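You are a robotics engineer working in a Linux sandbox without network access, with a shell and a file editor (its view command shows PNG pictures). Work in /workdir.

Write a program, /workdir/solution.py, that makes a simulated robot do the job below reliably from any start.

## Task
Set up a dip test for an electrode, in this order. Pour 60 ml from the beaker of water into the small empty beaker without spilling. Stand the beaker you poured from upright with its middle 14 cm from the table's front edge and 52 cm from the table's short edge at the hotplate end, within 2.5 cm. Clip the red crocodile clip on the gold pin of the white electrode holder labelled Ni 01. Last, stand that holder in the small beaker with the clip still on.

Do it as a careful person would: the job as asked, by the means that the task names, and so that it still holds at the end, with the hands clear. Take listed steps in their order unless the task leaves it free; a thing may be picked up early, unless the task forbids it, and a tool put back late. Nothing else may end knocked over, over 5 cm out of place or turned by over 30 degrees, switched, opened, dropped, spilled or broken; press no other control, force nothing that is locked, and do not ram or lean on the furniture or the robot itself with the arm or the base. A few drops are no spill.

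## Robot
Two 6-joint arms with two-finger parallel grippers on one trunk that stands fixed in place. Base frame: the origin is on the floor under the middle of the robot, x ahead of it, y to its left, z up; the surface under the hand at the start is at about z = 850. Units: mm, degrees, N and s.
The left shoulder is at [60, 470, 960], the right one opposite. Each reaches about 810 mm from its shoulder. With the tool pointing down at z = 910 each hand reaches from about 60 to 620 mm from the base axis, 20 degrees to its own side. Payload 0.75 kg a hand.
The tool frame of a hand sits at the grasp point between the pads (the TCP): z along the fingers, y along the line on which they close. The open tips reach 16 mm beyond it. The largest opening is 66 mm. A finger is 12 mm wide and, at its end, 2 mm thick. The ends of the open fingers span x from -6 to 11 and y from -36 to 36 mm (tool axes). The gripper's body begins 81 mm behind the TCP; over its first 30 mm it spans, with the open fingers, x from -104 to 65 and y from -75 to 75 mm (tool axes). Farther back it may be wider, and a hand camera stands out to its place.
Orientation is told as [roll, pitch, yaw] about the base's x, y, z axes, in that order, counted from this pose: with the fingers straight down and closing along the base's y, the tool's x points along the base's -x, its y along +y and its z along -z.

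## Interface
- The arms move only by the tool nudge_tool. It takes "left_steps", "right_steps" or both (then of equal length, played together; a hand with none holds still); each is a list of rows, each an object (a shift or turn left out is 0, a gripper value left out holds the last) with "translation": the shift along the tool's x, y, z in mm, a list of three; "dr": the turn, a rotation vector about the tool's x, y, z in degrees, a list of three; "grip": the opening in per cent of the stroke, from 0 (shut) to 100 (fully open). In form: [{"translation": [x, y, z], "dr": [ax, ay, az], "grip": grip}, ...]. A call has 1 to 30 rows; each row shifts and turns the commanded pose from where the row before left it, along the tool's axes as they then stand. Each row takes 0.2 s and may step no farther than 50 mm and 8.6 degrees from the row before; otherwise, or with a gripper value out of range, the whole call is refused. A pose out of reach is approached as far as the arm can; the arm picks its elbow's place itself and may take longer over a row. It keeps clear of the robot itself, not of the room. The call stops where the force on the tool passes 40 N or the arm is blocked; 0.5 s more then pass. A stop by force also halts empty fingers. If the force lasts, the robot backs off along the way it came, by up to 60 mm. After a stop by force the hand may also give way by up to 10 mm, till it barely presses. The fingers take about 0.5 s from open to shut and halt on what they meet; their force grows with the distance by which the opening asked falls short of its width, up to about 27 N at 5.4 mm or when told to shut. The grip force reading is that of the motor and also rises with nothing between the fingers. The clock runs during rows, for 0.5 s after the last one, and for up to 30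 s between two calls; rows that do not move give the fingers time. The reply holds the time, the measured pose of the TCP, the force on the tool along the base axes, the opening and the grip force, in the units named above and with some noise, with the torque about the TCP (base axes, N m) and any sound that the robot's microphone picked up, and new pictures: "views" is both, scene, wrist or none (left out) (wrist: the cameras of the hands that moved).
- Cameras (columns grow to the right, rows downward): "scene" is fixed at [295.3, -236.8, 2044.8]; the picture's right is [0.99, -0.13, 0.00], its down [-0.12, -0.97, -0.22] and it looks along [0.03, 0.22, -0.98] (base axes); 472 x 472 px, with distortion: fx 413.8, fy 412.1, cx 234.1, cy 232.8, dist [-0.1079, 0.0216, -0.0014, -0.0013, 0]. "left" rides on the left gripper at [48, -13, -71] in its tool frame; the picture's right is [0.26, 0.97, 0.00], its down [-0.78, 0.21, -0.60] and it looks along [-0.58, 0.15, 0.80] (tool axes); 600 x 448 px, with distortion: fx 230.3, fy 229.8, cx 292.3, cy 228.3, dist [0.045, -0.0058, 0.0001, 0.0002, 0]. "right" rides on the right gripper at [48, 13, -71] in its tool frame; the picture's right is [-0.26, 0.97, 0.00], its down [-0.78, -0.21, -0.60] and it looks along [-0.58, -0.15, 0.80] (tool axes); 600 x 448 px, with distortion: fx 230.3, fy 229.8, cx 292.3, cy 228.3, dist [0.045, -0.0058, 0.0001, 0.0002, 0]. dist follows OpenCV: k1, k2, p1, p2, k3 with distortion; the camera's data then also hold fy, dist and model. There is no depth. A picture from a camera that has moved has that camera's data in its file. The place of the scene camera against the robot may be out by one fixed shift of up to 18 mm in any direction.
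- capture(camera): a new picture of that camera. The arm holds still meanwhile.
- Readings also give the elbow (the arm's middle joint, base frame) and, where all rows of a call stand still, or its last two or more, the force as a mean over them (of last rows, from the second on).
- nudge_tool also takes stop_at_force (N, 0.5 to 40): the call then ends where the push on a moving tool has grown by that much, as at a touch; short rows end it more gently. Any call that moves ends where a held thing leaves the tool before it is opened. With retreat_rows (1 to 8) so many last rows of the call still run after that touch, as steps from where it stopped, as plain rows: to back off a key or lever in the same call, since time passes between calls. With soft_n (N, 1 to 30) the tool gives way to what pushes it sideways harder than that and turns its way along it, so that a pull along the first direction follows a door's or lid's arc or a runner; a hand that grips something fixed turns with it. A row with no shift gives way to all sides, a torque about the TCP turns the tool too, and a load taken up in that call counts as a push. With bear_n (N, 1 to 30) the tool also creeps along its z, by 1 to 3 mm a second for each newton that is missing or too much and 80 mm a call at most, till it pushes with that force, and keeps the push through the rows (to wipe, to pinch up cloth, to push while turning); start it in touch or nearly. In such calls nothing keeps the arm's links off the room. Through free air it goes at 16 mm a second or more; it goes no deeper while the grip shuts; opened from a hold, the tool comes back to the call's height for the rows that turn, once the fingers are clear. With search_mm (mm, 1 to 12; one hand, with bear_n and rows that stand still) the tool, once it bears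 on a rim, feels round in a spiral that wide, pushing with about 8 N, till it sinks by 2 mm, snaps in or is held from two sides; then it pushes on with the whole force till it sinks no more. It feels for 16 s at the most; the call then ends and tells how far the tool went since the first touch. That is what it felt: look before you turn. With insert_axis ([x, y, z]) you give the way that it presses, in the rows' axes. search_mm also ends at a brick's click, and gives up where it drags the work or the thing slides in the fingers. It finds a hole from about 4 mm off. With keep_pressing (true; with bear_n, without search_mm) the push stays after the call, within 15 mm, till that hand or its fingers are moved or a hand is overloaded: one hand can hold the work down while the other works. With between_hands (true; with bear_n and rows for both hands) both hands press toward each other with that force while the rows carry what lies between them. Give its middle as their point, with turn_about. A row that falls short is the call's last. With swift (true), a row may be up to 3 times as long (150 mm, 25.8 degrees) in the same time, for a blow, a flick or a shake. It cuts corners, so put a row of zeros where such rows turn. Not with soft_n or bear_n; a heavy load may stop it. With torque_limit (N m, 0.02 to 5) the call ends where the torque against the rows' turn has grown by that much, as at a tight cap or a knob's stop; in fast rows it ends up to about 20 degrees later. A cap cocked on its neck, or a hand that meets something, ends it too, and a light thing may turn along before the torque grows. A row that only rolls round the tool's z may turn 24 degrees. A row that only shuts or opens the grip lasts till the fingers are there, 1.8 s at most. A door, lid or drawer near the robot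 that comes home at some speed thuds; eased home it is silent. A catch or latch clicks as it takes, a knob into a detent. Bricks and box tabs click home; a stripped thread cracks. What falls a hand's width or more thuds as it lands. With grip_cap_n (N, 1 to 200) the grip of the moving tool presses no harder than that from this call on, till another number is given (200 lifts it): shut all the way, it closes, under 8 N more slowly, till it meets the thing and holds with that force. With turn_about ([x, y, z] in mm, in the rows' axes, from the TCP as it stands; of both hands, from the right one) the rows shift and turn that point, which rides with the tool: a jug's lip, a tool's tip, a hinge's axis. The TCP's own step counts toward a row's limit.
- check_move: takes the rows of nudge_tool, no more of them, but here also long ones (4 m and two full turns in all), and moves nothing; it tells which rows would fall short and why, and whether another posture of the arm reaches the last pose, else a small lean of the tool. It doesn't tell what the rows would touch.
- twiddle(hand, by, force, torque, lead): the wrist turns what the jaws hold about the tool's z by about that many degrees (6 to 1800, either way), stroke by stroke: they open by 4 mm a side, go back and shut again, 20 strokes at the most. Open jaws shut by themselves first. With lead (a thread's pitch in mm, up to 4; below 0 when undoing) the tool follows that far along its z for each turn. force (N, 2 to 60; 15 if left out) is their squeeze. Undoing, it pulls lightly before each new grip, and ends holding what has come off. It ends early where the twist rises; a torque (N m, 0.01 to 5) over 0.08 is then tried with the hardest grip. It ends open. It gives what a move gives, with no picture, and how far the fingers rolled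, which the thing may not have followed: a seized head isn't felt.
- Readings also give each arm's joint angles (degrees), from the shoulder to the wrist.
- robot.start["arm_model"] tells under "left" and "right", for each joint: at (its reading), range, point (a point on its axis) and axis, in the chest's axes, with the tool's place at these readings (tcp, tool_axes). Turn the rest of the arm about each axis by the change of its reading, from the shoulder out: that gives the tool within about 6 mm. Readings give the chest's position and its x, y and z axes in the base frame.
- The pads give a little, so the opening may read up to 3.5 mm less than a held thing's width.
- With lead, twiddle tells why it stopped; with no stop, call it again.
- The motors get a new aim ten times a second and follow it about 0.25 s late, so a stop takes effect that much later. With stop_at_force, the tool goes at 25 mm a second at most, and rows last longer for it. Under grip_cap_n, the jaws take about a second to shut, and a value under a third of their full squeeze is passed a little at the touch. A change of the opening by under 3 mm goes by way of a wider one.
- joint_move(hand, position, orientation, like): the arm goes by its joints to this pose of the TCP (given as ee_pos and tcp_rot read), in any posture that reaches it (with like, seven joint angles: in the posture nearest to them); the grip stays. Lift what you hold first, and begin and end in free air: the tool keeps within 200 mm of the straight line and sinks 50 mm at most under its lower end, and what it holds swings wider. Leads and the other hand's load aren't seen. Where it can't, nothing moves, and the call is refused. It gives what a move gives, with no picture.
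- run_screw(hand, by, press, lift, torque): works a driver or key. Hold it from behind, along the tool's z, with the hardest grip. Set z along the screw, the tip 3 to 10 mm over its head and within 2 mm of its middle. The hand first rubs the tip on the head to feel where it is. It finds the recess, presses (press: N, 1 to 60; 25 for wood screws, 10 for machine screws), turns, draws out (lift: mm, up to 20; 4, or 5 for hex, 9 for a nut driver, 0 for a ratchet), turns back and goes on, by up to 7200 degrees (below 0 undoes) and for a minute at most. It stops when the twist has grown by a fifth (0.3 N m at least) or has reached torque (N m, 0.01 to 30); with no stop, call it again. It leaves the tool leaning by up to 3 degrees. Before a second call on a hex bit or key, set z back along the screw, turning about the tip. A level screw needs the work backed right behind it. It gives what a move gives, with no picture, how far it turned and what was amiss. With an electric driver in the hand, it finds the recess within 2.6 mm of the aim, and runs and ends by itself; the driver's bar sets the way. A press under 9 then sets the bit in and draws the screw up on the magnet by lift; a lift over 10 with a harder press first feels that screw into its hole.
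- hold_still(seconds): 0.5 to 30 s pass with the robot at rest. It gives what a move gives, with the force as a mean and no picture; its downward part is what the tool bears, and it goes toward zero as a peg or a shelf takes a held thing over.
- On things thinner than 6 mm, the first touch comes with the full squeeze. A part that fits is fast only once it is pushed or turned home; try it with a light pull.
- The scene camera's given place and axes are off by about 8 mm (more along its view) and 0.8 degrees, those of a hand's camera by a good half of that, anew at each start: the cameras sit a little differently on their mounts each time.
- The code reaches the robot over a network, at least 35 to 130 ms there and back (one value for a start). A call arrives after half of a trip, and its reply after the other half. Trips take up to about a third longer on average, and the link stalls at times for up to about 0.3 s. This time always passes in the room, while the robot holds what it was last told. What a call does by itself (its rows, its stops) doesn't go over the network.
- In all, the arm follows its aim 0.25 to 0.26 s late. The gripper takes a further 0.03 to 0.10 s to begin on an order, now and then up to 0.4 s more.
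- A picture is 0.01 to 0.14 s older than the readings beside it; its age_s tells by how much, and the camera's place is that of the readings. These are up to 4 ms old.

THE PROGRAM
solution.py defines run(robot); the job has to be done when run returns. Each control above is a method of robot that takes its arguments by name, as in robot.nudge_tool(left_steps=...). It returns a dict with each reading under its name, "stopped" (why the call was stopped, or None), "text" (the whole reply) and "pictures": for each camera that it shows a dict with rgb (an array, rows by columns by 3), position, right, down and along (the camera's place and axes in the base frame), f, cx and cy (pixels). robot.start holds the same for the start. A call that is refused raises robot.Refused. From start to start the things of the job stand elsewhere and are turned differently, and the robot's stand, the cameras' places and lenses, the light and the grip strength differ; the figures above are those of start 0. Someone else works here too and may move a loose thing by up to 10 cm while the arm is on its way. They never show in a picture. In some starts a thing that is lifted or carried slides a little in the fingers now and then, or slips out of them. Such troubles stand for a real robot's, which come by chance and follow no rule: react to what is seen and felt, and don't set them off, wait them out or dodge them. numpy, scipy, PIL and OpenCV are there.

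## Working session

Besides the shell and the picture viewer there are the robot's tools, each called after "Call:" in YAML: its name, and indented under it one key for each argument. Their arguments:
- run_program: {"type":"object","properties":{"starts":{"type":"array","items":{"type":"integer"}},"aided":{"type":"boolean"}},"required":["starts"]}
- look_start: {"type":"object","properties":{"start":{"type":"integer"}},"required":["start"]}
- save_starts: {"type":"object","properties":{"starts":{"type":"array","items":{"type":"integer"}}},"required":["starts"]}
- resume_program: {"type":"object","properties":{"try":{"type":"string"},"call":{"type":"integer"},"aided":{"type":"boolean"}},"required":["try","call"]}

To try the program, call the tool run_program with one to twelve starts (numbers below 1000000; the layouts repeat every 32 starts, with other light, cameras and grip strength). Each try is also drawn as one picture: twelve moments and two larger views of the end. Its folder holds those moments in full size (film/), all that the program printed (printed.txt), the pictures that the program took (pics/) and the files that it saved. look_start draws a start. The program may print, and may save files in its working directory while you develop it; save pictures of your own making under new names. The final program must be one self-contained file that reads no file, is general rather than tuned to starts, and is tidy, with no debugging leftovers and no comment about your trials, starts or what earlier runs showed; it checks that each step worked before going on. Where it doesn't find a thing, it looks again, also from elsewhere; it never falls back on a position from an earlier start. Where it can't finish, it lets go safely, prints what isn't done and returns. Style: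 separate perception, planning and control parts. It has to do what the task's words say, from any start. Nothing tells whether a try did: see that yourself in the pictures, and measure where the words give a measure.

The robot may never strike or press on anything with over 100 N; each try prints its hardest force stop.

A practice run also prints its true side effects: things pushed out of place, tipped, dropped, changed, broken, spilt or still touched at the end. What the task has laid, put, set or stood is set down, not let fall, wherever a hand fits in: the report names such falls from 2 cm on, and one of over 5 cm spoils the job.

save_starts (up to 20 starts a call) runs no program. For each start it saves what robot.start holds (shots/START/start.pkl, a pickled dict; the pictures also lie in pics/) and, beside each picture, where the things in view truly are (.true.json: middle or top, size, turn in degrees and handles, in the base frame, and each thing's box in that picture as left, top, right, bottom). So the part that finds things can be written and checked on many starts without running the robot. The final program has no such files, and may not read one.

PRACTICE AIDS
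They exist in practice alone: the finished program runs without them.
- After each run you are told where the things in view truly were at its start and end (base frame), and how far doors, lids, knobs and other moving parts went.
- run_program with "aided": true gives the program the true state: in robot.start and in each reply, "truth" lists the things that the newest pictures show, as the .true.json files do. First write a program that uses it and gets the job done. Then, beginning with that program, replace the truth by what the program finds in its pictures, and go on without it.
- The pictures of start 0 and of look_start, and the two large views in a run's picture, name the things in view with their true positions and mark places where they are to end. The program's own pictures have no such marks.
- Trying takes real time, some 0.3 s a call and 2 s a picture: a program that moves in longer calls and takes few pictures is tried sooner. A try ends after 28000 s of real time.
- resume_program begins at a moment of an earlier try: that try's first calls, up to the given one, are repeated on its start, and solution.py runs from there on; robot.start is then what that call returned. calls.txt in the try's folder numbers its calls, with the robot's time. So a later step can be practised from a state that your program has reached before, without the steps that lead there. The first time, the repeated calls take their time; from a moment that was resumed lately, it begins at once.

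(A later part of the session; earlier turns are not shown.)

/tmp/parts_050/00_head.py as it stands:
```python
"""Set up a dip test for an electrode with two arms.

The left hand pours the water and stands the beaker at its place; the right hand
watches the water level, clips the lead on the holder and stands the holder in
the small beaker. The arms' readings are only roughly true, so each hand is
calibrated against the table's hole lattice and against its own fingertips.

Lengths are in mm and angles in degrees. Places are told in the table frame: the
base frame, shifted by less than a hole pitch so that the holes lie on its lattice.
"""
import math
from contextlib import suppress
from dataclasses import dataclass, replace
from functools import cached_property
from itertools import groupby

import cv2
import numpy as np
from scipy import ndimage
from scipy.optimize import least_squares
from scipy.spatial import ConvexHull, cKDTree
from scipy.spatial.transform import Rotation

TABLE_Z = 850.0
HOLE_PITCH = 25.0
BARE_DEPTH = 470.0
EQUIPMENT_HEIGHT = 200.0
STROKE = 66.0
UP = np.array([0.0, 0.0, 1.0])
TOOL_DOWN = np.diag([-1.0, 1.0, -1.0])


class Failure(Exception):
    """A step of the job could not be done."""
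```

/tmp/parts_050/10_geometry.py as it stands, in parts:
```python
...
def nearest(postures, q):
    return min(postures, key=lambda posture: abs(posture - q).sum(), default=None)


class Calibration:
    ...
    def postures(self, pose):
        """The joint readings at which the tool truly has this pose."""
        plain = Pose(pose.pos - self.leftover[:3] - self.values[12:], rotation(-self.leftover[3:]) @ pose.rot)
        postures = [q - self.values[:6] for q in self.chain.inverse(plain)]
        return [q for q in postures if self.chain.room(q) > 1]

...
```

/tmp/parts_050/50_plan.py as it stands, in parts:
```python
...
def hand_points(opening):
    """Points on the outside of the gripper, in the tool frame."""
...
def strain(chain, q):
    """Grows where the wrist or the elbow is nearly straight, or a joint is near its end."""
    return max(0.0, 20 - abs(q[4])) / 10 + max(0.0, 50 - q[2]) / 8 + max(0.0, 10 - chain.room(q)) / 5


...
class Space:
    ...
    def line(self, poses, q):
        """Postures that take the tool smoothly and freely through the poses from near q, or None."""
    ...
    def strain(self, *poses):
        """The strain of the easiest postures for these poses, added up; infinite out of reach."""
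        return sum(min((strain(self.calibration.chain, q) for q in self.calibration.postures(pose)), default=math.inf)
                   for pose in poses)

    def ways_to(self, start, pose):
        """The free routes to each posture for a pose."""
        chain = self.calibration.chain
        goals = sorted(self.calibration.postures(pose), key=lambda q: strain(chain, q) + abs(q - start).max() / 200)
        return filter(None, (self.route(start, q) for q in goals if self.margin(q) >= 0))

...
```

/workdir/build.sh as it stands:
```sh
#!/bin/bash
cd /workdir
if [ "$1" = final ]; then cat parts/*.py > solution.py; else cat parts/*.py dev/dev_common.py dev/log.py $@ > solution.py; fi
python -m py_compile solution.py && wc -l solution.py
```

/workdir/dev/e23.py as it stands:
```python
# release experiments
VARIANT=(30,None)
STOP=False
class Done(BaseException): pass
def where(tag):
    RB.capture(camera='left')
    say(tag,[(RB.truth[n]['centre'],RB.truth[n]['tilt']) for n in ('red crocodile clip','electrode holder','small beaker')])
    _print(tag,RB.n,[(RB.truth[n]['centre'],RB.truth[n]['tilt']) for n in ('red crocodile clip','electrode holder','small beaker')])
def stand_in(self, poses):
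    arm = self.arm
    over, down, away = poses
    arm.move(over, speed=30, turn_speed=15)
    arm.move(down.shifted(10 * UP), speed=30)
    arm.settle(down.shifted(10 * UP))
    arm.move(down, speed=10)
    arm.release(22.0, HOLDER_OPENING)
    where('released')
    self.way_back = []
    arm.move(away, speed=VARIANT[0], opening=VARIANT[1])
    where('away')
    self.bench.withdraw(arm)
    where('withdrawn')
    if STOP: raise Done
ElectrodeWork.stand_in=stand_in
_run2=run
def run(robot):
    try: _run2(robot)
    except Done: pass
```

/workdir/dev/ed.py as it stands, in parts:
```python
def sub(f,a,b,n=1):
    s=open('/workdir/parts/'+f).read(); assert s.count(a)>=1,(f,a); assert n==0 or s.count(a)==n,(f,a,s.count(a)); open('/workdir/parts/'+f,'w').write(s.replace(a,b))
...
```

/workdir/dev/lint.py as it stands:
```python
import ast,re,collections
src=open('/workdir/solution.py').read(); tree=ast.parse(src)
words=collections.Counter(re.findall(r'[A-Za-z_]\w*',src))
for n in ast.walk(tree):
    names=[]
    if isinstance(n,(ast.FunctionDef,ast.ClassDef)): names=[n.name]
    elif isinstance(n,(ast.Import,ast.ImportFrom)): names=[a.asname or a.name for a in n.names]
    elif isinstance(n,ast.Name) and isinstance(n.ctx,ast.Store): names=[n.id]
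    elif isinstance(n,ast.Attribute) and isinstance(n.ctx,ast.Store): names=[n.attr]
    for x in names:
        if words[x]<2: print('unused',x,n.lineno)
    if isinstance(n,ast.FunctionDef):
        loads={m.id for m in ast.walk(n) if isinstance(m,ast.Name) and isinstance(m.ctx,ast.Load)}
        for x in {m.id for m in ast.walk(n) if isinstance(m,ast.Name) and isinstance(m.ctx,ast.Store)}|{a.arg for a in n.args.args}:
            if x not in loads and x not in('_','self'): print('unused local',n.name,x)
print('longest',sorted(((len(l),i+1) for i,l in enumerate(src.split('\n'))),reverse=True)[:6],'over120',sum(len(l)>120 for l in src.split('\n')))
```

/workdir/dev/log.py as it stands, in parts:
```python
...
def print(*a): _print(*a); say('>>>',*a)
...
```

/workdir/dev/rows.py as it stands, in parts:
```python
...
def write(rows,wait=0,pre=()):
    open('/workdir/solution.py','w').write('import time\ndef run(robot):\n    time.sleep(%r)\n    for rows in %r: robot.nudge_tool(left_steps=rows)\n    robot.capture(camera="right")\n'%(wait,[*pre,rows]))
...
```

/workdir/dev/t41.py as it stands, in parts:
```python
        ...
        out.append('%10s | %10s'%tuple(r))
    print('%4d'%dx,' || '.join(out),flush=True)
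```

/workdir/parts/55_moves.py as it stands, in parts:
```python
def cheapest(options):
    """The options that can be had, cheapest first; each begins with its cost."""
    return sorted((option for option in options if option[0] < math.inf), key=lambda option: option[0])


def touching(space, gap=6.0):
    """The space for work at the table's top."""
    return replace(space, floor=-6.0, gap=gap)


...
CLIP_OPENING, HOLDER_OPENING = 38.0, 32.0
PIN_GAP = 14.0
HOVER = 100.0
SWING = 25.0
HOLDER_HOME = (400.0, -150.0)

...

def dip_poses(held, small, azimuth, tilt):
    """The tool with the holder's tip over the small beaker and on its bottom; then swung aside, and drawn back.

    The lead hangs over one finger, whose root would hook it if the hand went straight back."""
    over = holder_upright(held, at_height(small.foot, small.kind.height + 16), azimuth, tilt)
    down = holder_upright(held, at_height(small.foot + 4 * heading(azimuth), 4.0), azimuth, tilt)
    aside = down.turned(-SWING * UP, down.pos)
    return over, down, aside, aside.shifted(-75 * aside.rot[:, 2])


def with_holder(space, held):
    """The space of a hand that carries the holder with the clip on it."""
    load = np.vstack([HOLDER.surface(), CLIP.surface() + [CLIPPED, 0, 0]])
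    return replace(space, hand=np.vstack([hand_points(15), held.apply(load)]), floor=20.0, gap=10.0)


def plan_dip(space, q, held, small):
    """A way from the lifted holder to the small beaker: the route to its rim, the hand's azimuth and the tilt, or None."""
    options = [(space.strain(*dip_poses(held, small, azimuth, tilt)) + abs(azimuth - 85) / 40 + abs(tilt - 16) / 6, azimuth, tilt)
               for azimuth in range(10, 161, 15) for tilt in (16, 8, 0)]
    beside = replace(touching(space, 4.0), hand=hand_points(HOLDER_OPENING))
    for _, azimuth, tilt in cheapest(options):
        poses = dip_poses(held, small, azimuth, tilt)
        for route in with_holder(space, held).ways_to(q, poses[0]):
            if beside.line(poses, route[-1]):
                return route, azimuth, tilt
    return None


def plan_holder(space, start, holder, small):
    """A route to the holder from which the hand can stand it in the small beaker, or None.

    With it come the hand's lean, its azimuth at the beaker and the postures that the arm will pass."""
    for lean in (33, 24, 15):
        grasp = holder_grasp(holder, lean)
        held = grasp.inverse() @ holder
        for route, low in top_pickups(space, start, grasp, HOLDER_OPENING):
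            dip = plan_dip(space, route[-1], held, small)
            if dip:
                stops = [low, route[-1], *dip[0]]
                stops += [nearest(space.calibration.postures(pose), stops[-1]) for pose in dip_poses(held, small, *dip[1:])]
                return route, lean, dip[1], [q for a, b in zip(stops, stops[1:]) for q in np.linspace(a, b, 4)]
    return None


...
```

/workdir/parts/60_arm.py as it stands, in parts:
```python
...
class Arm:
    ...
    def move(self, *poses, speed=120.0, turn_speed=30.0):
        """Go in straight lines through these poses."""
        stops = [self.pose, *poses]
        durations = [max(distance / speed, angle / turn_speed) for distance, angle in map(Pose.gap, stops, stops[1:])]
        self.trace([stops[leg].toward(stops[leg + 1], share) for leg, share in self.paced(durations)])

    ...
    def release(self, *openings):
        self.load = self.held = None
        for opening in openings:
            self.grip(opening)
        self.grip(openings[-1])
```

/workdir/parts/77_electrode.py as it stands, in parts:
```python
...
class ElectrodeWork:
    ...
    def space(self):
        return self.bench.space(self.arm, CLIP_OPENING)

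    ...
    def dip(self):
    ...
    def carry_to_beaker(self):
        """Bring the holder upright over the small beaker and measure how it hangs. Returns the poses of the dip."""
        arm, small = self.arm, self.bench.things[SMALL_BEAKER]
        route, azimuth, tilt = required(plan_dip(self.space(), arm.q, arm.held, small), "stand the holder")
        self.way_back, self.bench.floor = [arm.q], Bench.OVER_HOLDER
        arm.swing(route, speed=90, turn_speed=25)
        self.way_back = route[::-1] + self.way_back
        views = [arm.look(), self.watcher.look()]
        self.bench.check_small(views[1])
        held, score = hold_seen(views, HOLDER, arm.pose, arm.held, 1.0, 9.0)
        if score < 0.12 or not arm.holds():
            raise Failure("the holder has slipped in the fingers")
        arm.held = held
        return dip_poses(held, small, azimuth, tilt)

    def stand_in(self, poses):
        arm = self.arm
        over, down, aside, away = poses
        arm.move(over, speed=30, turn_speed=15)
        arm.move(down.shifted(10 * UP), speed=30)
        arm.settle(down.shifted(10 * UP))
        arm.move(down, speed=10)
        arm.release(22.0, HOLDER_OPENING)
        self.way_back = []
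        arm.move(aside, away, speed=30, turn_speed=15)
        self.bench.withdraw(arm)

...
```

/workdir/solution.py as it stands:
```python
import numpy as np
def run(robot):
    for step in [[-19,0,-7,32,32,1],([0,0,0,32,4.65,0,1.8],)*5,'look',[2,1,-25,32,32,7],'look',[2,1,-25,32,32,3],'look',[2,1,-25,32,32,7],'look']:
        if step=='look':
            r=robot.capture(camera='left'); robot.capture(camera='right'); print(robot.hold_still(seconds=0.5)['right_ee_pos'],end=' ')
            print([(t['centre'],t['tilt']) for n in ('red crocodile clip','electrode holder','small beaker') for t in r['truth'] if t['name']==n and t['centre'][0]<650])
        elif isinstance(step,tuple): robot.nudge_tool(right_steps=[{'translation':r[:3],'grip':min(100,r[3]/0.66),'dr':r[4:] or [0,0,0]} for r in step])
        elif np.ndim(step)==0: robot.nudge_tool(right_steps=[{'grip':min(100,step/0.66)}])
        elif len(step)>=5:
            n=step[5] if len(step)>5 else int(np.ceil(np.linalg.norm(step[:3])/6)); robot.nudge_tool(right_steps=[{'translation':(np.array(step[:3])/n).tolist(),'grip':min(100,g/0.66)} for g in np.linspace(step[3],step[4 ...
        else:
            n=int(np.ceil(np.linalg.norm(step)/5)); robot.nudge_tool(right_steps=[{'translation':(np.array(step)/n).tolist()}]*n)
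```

```bash
cd /workdir && python - <<'E'
import sys; sys.path.insert(0,'dev')
from ed import sub
sub('55_moves.py','HOVER = 100.0\nSWING = 25.0\n','HOVER = 100.0\n')
sub('55_moves.py','def dip_poses(held, small, azimuth, tilt):','def dip_poses(held, small, azimuth, tilt, swing):')
sub('55_moves.py','-SWING * UP','-swing * UP')
sub('55_moves.py','''the route to its rim, the hand's azimuth and the tilt, or None."""
    options = [(space.strain(*dip_poses(held, small, azimuth, tilt)) + abs(azimuth - 85) / 40 + abs(tilt - 16) / 6, azimuth, tilt)
               for azimuth in range(10, 161, 15) for tilt in (16, 8, 0)]
    beside = replace(touching(space, 4.0), hand=hand_points(HOLDER_OPENING))
    for _, azimuth, tilt in cheapest(options):
        poses = dip_poses(held, small, azimuth, tilt)
        for route in with_holder(space, held).ways_to(q, poses[0]):
            if beside.line(poses, route[-1]):
                return route, azimuth, tilt
    return None
''','''the route to its rim and the angles of the dip, or None."""
    def cost(azimuth, tilt, swing):
        awkward = abs(azimuth - 85) / 40 + (16 - tilt) / 6 + (25 - swing) / 20
        return space.strain(*dip_poses(held, small, azimuth, tilt, swing)) + awkward

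    beside = replace(touching(space, 4.0), hand=hand_points(HOLDER_OPENING))
    for _, angles in cheapest((cost(*angles), angles) for angles in product(range(10, 161, 15), (16, 8, 0), (25, 12, 0))):
        poses = dip_poses(held, small, *angles)
        for route in with_holder(space, held).ways_to(q, poses[0]):
            if beside.line(poses, route[-1]):
                return route, angles
    return None
''')
sub('55_moves.py','''                stops = [low, route[-1], *dip[0]]
                stops += [nearest(space.calibration.postures(pose), stops[-1]) for pose in dip_poses(held, small, *dip[1:])]
                return route, lean, dip[1], [''','''                carry, angles = dip
                stops = [low, route[-1], *carry]
                stops += [nearest(space.calibration.postures(pose), stops[-1]) for pose in dip_poses(held, small, *angles)]
                return route, lean, angles[0], [''')
sub('77_electrode.py','route, azimuth, tilt = required','route, angles = required')
sub('77_electrode.py','dip_poses(held, small, azimuth, tilt)','dip_poses(held, small, *angles)')
E
grep -n "itertools" parts/00_head.py; sed -i 's/^from itertools import groupby$/from itertools import groupby, product/' parts/00_head.py; grep -n "itertools" parts/00_head.py
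python - <<'E'
s=open('/workdir/dev/t41.py').read()
a=s.index("        r=[]"); b=s.index("    print('%4d'")
s=s[:a]+'''        t=time.time(); A=[]; pd=plan_dip
        def plan_dip2(*a):
            r=pd(*a); A.append(r and r[1]); return r
        plan_dip=plan_dip2; p=plan_holder(replace(space,beakers=[water,s]),q,holder,s); plan_dip=pd
        out.append('%-18s%4.1fs'%('--' if p is None else '%d %s'%(p[1],A[-1]),time.time()-t))
'''+s[b:]
open('/workdir/dev/t41.py','w').write(s)
E
for s in 241 238 243; do python dev/t41.py 058_start$s > /tmp/t41_$s.txt 2>&1 & done; wait; tail -n 12 /tmp/t41_*.txt
```

```text
15:from itertools import groupby
15:from itertools import groupby, product
==> /tmp/t41_238.txt <==
[394.9  85.3 850. ] [343.7 187.7 850. ] [370.8 -77.7 857.5] 203.0
 -50 --                 0.2s || 33 (85, 16, 25)    0.2s || 33 (85, 16, 25)    0.3s || 33 (85, 16, 25)    0.1s ||                         || 33 (55, 16, 12)    0.3s || 33 (55, 16, 0)     0.5s
 -20 --                 0.2s || 33 (85, 16, 25)    0.2s || 33 (85, 16, 25)    0.2s || 33 (85, 16, 25)    0.1s ||                         ||                         || --                 8.6s
  20 --                 0.1s || 33 (85, 16, 25)    0.1s || 33 (85, 16, 25)    0.1s || 33 (85, 16, 25)    0.1s ||                         ||                         || --                 3.1s
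  60 33 (85, 16, 25)    0.1s || 33 (85, 16, 25)    0.1s || 33 (85, 16, 25)    0.1s || 33 (85, 16, 25)    0.1s ||                         || --                 9.8s || --                 1.2s
 100 33 (85, 16, 25)    0.1s || 33 (85, 16, 25)    0.1s || 33 (85, 16, 25)    0.1s || 33 (85, 16, 25)    0.1s || 33 (85, 16, 12)    0.1s || 24 (85, 16, 0)     1.8s || --                 0.3s
 150 33 (85, 16, 25)    0.1s || 33 (85, 16, 25)    0.1s || 33 (85, 16, 25)    0.1s || 33 (85, 16, 25)    0.1s || 33 (70, 16, 0)     0.1s || 24 (70, 16, 0)     0.3s || --                 0.3s

==> /tmp/t41_241.txt <==
[455.9 -20.8 850. ] [396.7 139.2 850. ] [ 422.6 -126.3  857.5] 253.0
 -50 --                 0.2s || 33 (85, 16, 25)    0.1s || 33 (85, 16, 25)    0.2s || 33 (85, 16, 25)    0.2s ||                         || 33 (55, 16, 25)    0.4s || 33 (55, 16, 12)    0.3s
 -20 --                 0.3s || 33 (85, 16, 25)    0.2s || 33 (85, 16, 25)    0.2s || 33 (85, 16, 25)    0.2s ||                         ||                         || 33 (40, 16, 0)     1.0s
  20 --                 0.2s || 33 (85, 16, 25)    0.2s || 33 (85, 16, 25)    0.1s || 33 (85, 16, 25)    0.1s ||                         ||                         || --                 7.3s
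  60 33 (85, 16, 25)    0.1s || 33 (85, 16, 25)    0.1s || 33 (85, 16, 25)    0.1s || 33 (85, 16, 25)    0.1s ||                         || 24 (85, 8, 0)      4.0s || --                 2.1s
 100 33 (85, 16, 25)    0.1s || 33 (85, 16, 25)    0.1s || 33 (85, 16, 25)    0.1s || 33 (85, 16, 25)    0.1s || 33 (85, 16, 12)    0.1s || 24 (85, 16, 0)     2.1s || --                 0.3s
 150 33 (85, 16, 25)    0.1s || 33 (85, 16, 25)    0.1s || 33 (85, 16, 25)    0.1s || 33 (85, 16, 25)    0.1s || 33 (70, 16, 0)     0.2s || --                 1.1s || --                 0.3s

==> /tmp/t41_243.txt <==
[408.9   6.3 850. ] [421.9 162.8 850. ] [ 447.8 -103.6  857.5] 278.0
 -50 --                 0.4s || 33 (85, 16, 25)    0.1s || 33 (85, 16, 25)    0.2s || 33 (85, 16, 25)    0.2s ||                         || 33 (55, 16, 12)    0.3s || --                 1.3s
 -20 --                 0.4s || 33 (85, 16, 25)    0.2s || 33 (85, 16, 25)    0.1s || 33 (85, 16, 25)    0.1s ||                         ||                         || --                 0.5s
  20 --                 0.2s || 33 (85, 16, 25)    0.1s || 33 (85, 16, 25)    0.1s || 33 (85, 16, 25)    0.3s ||                         ||                         || --                 0.5s
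  60 33 (85, 16, 25)    0.1s || 33 (85, 16, 25)    0.2s || 33 (85, 16, 25)    0.2s || 33 (85, 16, 25)    0.1s ||                         || --                 0.7s || --                 0.3s
 100 33 (85, 16, 25)    0.2s || 33 (85, 16, 25)    0.2s || 33 (85, 16, 25)    0.1s || 33 (70, 16, 0)     0.2s || 33 (70, 16, 0)     0.4s || --                 0.4s || --                 0.4s
 150 33 (85, 16, 25)    0.1s || 33 (70, 16, 12)    0.1s || 33 (70, 16, 12)    0.1s || 33 (40, 16, 12)    0.4s || --                 0.5s || --                 0.4s || --                 0.4s
```

```bash
cd /workdir && python - <<'E'
s=open('dev/e23.py').read()
s=s.replace("over, down, away = poses","over, down, aside, away = poses").replace("    arm.move(away, speed=VARIANT[0], opening=VARIANT[1])\n","    arm.move(aside, away, speed=30, turn_speed=15)\n")
s=s.replace("    arm.release(22.0, HOLDER_OPENING)\n","    where('down')\n    arm.release(22.0, HOLDER_OPENING)\n")
open('dev/e23.py','w').write(s)
E
./build.sh dev/e23.py
```

```text
2402 solution.py
```

Call:
run_program:
  starts: [241,230,204,234]
  aided: true

```text
start 241: the program ran to its end; ended at 446 s after 253 calls; force stops 0; side effects: none; picture: runs/067_start241/film.png
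truly, at the start (base frame, mm): rinse beaker middle [503.0, 144.0, 892.0], turned 95.0 degrees; small beaker middle [443.0, -34.0, 886.0], turned 17.0 degrees; optical table front edge top [375.0, 30.0, 850.0], turned -90.0 degrees; red crocodile clip middle [521.0, -221.0, 855.0], turned 0.0 degrees; electrode holder middle [441.0, -140.0, 856.0], turned -90.0 degrees
truly, at the end (base frame, mm): rinse beaker middle [385.0, 125.0, 892.0], turned -120.0 degrees; small beaker middle [443.0, -34.0, 886.0], turned 17.0 degrees; optical table front edge top [375.0, 30.0, 850.0], turned -90.0 degrees; red crocodile clip middle [439.0, -82.0, 971.0], turned 174.0 degrees; electrode holder middle [443.0, -45.0, 907.0], turned -164.0 degrees; red lead middle [567.0, -323.0, 865.0]; notebook middle [380.0, -695.0, 856.0], turned -94.0 degrees; medium stir bar middle [584.0, -635.0, 858.0], turned -96.0 degrees; long stir bar middle [600.0, -635.0, 858.0], turned -88.0 degrees; glass dish middle [600.0, -635.0, 856.0], turned -90.0 degrees
truly, parts that move: heat knob turns from 0 (shut) to 280 (open) degrees: 0 at the start, 0 to 0 on the way, 0 at the end; stirring speed knob turns from 0 (shut) to 280 (open) degrees: 0 at the start, 0 to 0 on the way, 0 at the end; potentiostat power button slides from 0 (shut) to 2 (open) mm: -0 at the start, -0 to -0 on the way, -0 at the end; potentiostat run button slides from 0 (shut) to 2 (open) mm: -0 at the start, -0 to -0 on the way, -0 at the end
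  !! 188 None snap ['heard: snap']
down 231 [([433.0, -65.0, 983.0], 16), ([440.0, -45.0, 912.0], 16), ([443.0, -34.0, 886.0], 0)]
released 235 [([442.0, -82.0, 971.0], 30), ([444.0, -45.0, 907.0], 30), ([443.0, -34.0, 886.0], 0)]
away 237 [([439.0, -82.0, 971.0], 30), ([443.0, -45.0, 907.0], 30), ([443.0, -34.0, 886.0], 0)]
withdrawn 240 [([439.0, -82.0, 971.0], 30), ([443.0, -45.0, 907.0], 30), ([443.0, -34.0, 886.0], 0)]
The dip test is set up.
calls 253 views 74

start 230: the program ran to its end; ended at 357 s after 210 calls; force stops 0; side effects: none; picture: runs/067_start230/film.png
truly, at the start (base frame, mm): rinse beaker middle [548.0, 121.0, 892.0], turned -134.0 degrees; small beaker middle [521.0, -83.0, 886.0], turned -154.0 degrees; optical table front edge top [425.0, 30.0, 850.0], turned -90.0 degrees; red crocodile clip middle [571.0, -221.0, 855.0], turned 0.0 degrees; electrode holder middle [491.0, -140.0, 856.0], turned -90.0 degrees
truly, at the end (base frame, mm): rinse beaker middle [436.0, 129.0, 892.0], turned -120.0 degrees; small beaker middle [522.0, -83.0, 886.0], turned -154.0 degrees; optical table front edge top [425.0, 30.0, 850.0], turned -90.0 degrees; red crocodile clip middle [522.0, -131.0, 971.0], turned -174.0 degrees; electrode holder middle [522.0, -94.0, 907.0], turned 166.0 degrees; notebook middle [430.0, -695.0, 856.0], turned -94.0 degrees; red lead middle [630.0, -319.0, 866.0]
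truly, parts that move: stirring speed knob turns from 0 (shut) to 280 (open) degrees: 0 at the start, 0 to 0 on the way, 0 at the end; heat knob turns from 0 (shut) to 280 (open) degrees: 0 at the start, 0 to 0 on the way, 0 at the end; potentiostat power button slides from 0 (shut) to 2 (open) mm: -0 at the start, -0 to -0 on the way, -0 at the end; potentiostat run button slides from 0 (shut) to 2 (open) mm: -0 at the start, -0 to -0 on the way, -0 at the end
  !! 140 None snap ['heard: snap']
down 184 [([514.0, -114.0, 983.0], 15), ([520.0, -95.0, 912.0], 15), ([522.0, -82.0, 886.0], 0)]
released 188 [([526.0, -131.0, 971.0], 30), ([524.0, -94.0, 907.0], 30), ([522.0, -83.0, 886.0], 0)]
away 190 [([522.0, -131.0, 971.0], 30), ([522.0, -94.0, 907.0], 30), ([522.0, -83.0, 886.0], 0)]
withdrawn 193 [([522.0, -131.0, 971.0], 30), ([522.0, -94.0, 907.0], 30), ([522.0, -83.0, 886.0], 0)]
The dip test is set up.
calls 210 views 63

start 204: the program ran to its end; ended at 362 s after 214 calls; force stops 0; side effects: none; picture: runs/067_start204/film.png
truly, at the start (base frame, mm): rinse beaker middle [473.0, 142.0, 892.0], turned 91.0 degrees; small beaker middle [452.0, -6.0, 886.0], turned -67.0 degrees; optical table front edge top [375.0, 30.0, 850.0], turned -90.0 degrees; red crocodile clip middle [521.0, -221.0, 855.0], turned 0.0 degrees; electrode holder middle [441.0, -140.0, 856.0], turned -90.0 degrees
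truly, at the end (base frame, mm): rinse beaker middle [381.0, 123.0, 892.0], turned 45.0 degrees; small beaker middle [452.0, -6.0, 886.0], turned -67.0 degrees; optical table front edge top [375.0, 30.0, 850.0], turned -90.0 degrees; red crocodile clip middle [450.0, -54.0, 971.0], turned -178.0 degrees; electrode holder middle [454.0, -17.0, 907.0], turned -176.0 degrees; red lead middle [571.0, -312.0, 866.0]; notebook middle [380.0, -695.0, 856.0], turned -94.0 degrees; medium stir bar middle [584.0, -635.0, 858.0], turned -96.0 degrees; long stir bar middle [600.0, -635.0, 858.0], turned -88.0 degrees; glass dish middle [600.0, -635.0, 856.0], turned -90.0 degrees; short stir bar middle [616.0, -635.0, 858.0], turned -80.0 degrees
truly, parts that move: heat knob turns from 0 (shut) to 280 (open) degrees: 0 at the start, 0 to 0 on the way, 0 at the end; stirring speed knob turns from 0 (shut) to 280 (open) degrees: 0 at the start, 0 to 0 on the way, 0 at the end; potentiostat power button slides from 0 (shut) to 2 (open) mm: -0 at the start, -0 to -0 on the way, -0 at the end; potentiostat run button slides from 0 (shut) to 2 (open) mm: -0 at the start, -0 to -0 on the way, -0 at the end
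  !! 148 None snap ['heard: snap']
down 192 [([445.0, -38.0, 983.0], 16), ([453.0, -18.0, 912.0], 16), ([452.0, -6.0, 886.0], 0)]
released 196 [([452.0, -54.0, 971.0], 30), ([455.0, -17.0, 907.0], 30), ([452.0, -6.0, 886.0], 0)]
away 198 [([450.0, -54.0, 971.0], 30), ([454.0, -17.0, 907.0], 30), ([452.0, -6.0, 886.0], 0)]
withdrawn 201 [([450.0, -54.0, 971.0], 30), ([454.0, -17.0, 907.0], 30), ([452.0, -6.0, 886.0], 0)]
The dip test is set up.
calls 214 views 68

start 234: the program ran to its end; ended at 460 s after 264 calls; force stops 0; side effects: none; picture: runs/067_start234/film.png
truly, at the start (base frame, mm): rinse beaker middle [481.0, 123.0, 892.0], turned 96.0 degrees; small beaker middle [367.0, 66.0, 886.0], turned -100.0 degrees; optical table front edge top [425.0, 80.0, 850.0], turned -90.0 degrees; red crocodile clip middle [571.0, -171.0, 855.0], turned 0.0 degrees; electrode holder middle [491.0, -90.0, 856.0], turned -90.0 degrees
truly, at the end (base frame, mm): rinse beaker middle [433.0, 179.0, 892.0], turned -163.0 degrees; small beaker middle [367.0, 66.0, 886.0], turned -100.0 degrees; optical table front edge top [425.0, 80.0, 850.0], turned -90.0 degrees; red crocodile clip middle [363.0, 18.0, 971.0], turned -172.0 degrees; electrode holder middle [366.0, 55.0, 907.0], turned -171.0 degrees; notebook middle [430.0, -645.0, 856.0], turned -94.0 degrees; red lead middle [577.0, -231.0, 870.0]; medium stir bar middle [634.0, -585.0, 858.0], turned -96.0 degrees; long stir bar middle [650.0, -585.0, 858.0], turned -88.0 degrees; glass dish middle [650.0, -585.0, 856.0], turned -90.0 degrees
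truly, parts that move: stirring speed knob turns from 0 (shut) to 280 (open) degrees: 0 at the start, 0 to 0 on the way, 0 at the end; heat knob turns from 0 (shut) to 280 (open) degrees: 0 at the start, 0 to 0 on the way, 0 at the end; potentiostat power button slides from 0 (shut) to 2 (open) mm: -0 at the start, -0 to -0 on the way, -0 at the end; potentiostat run button slides from 0 (shut) to 2 (open) mm: -0 at the start, -0 to -0 on the way, -0 at the end
  !! 190 None snap ['heard: snap']
down 240 [([357.0, 28.0, 980.0], 20), ([365.0, 54.0, 911.0], 20), ([367.0, 67.0, 886.0], 0)]
released 244 [([363.0, 18.0, 971.0], 30), ([366.0, 55.0, 907.0], 30), ([367.0, 66.0, 886.0], 0)]
away 246 [([363.0, 18.0, 971.0], 30), ([366.0, 55.0, 907.0], 30), ([367.0, 66.0, 886.0], 0)]
withdrawn 249 [([363.0, 18.0, 971.0], 30), ([366.0, 55.0, 907.0], 30), ([367.0, 66.0, 886.0], 0)]
The dip test is set up.
calls 264 views 73
```

```bash
cd /workdir && ./build.sh final && python dev/lint.py; diff /tmp/solution_050.py solution.py; awk 'length>135' solution.py | wc -l; cp solution.py /tmp/solution_068.py; rm -rf /tmp/parts_068; cp -r parts /tmp/parts_068; ls runs | tail -5
```

```text
2272 solution.py
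unused __matmul__ 98
longest [(130, 2130), (130, 1285), (129, 1541), (129, 857), (128, 1279), (128, 1072)] over120 34
15c15
< from itertools import groupby
---
> from itertools import groupby, product
1303,1304c1303,1306
< def dip_poses(held, small, azimuth, tilt):
<     """The tool with the holder's tip over the small beaker, with it on the bottom, and drawn back afterward."""
---
> def dip_poses(held, small, azimuth, tilt, swing):
>     """The tool with the holder's tip over the small beaker and on its bottom; then swung aside, and drawn back.
> 
>     The lead hangs over one finger, whose root would hook it if the hand went straight back."""
1307,1308c1309,1310
<     away = down.shifted(-75 * down.rot[:, 2])
<     return over, down, away
---
>     aside = down.turned(-swing * UP, down.pos)
>     return over, down, aside, aside.shifted(-75 * aside.rot[:, 2])
1318,1320c1320,1324
<     """A way from the lifted holder to the small beaker: the route to its rim, the hand's azimuth and the tilt, or None."""
<     options = [(space.strain(*dip_poses(held, small, azimuth, tilt)) + abs(azimuth - 85) / 40 + abs(tilt - 16) / 6, azimuth, tilt)
<                for azimuth in range(10, 161, 15) for tilt in (16, 8, 0)]
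---
>     """A way from the lifted holder to the small beaker: the route to its rim and the angles of the dip, or None."""
>     def cost(azimuth, tilt, swing):
>         awkward = abs(azimuth - 85) / 40 + (16 - tilt) / 6 + (25 - swing) / 20
>         return space.strain(*dip_poses(held, small, azimuth, tilt, swing)) + awkward
> 
1322,1323c1326,1327
<     for _, azimuth, tilt in cheapest(options):
<         poses = dip_poses(held, small, azimuth, tilt)
---
>     for _, angles in cheapest((cost(*angles), angles) for angles in product(range(10, 161, 15), (16, 8, 0), (25, 12, 0))):
>         poses = dip_poses(held, small, *angles)
1326c1330
<                 return route, azimuth, tilt
---
>                 return route, angles
1340,1342c1344,1347
<                 stops = [low, route[-1], *dip[0]]
<                 stops += [nearest(space.calibration.postures(pose), stops[-1]) for pose in dip_poses(held, small, *dip[1:])]
<                 return route, lean, dip[1], [q for a, b in zip(stops, stops[1:]) for q in np.linspace(a, b, 4)]
---
>                 carry, angles = dip
>                 stops = [low, route[-1], *carry]
>                 stops += [nearest(space.calibration.postures(pose), stops[-1]) for pose in dip_poses(held, small, *angles)]
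>                 return route, lean, angles[0], [q for a, b in zip(stops, stops[1:]) for q in np.linspace(a, b, 4)]
2169c2174
<         route, azimuth, tilt = required(plan_dip(self.space(), arm.q, arm.held, small), "stand the holder")
---
>         route, angles = required(plan_dip(self.space(), arm.q, arm.held, small), "stand the holder")
2179c2184
<         return dip_poses(held, small, azimuth, tilt)
---
>         return dip_poses(held, small, *angles)
2183c2188
<         over, down, away = poses
---
>         over, down, aside, away = poses
2190c2195
<         arm.move(away, speed=30)
---
>         arm.move(aside, away, speed=30, turn_speed=15)
0
066_start241
067_start204
067_start230
067_start234
067_start241
```

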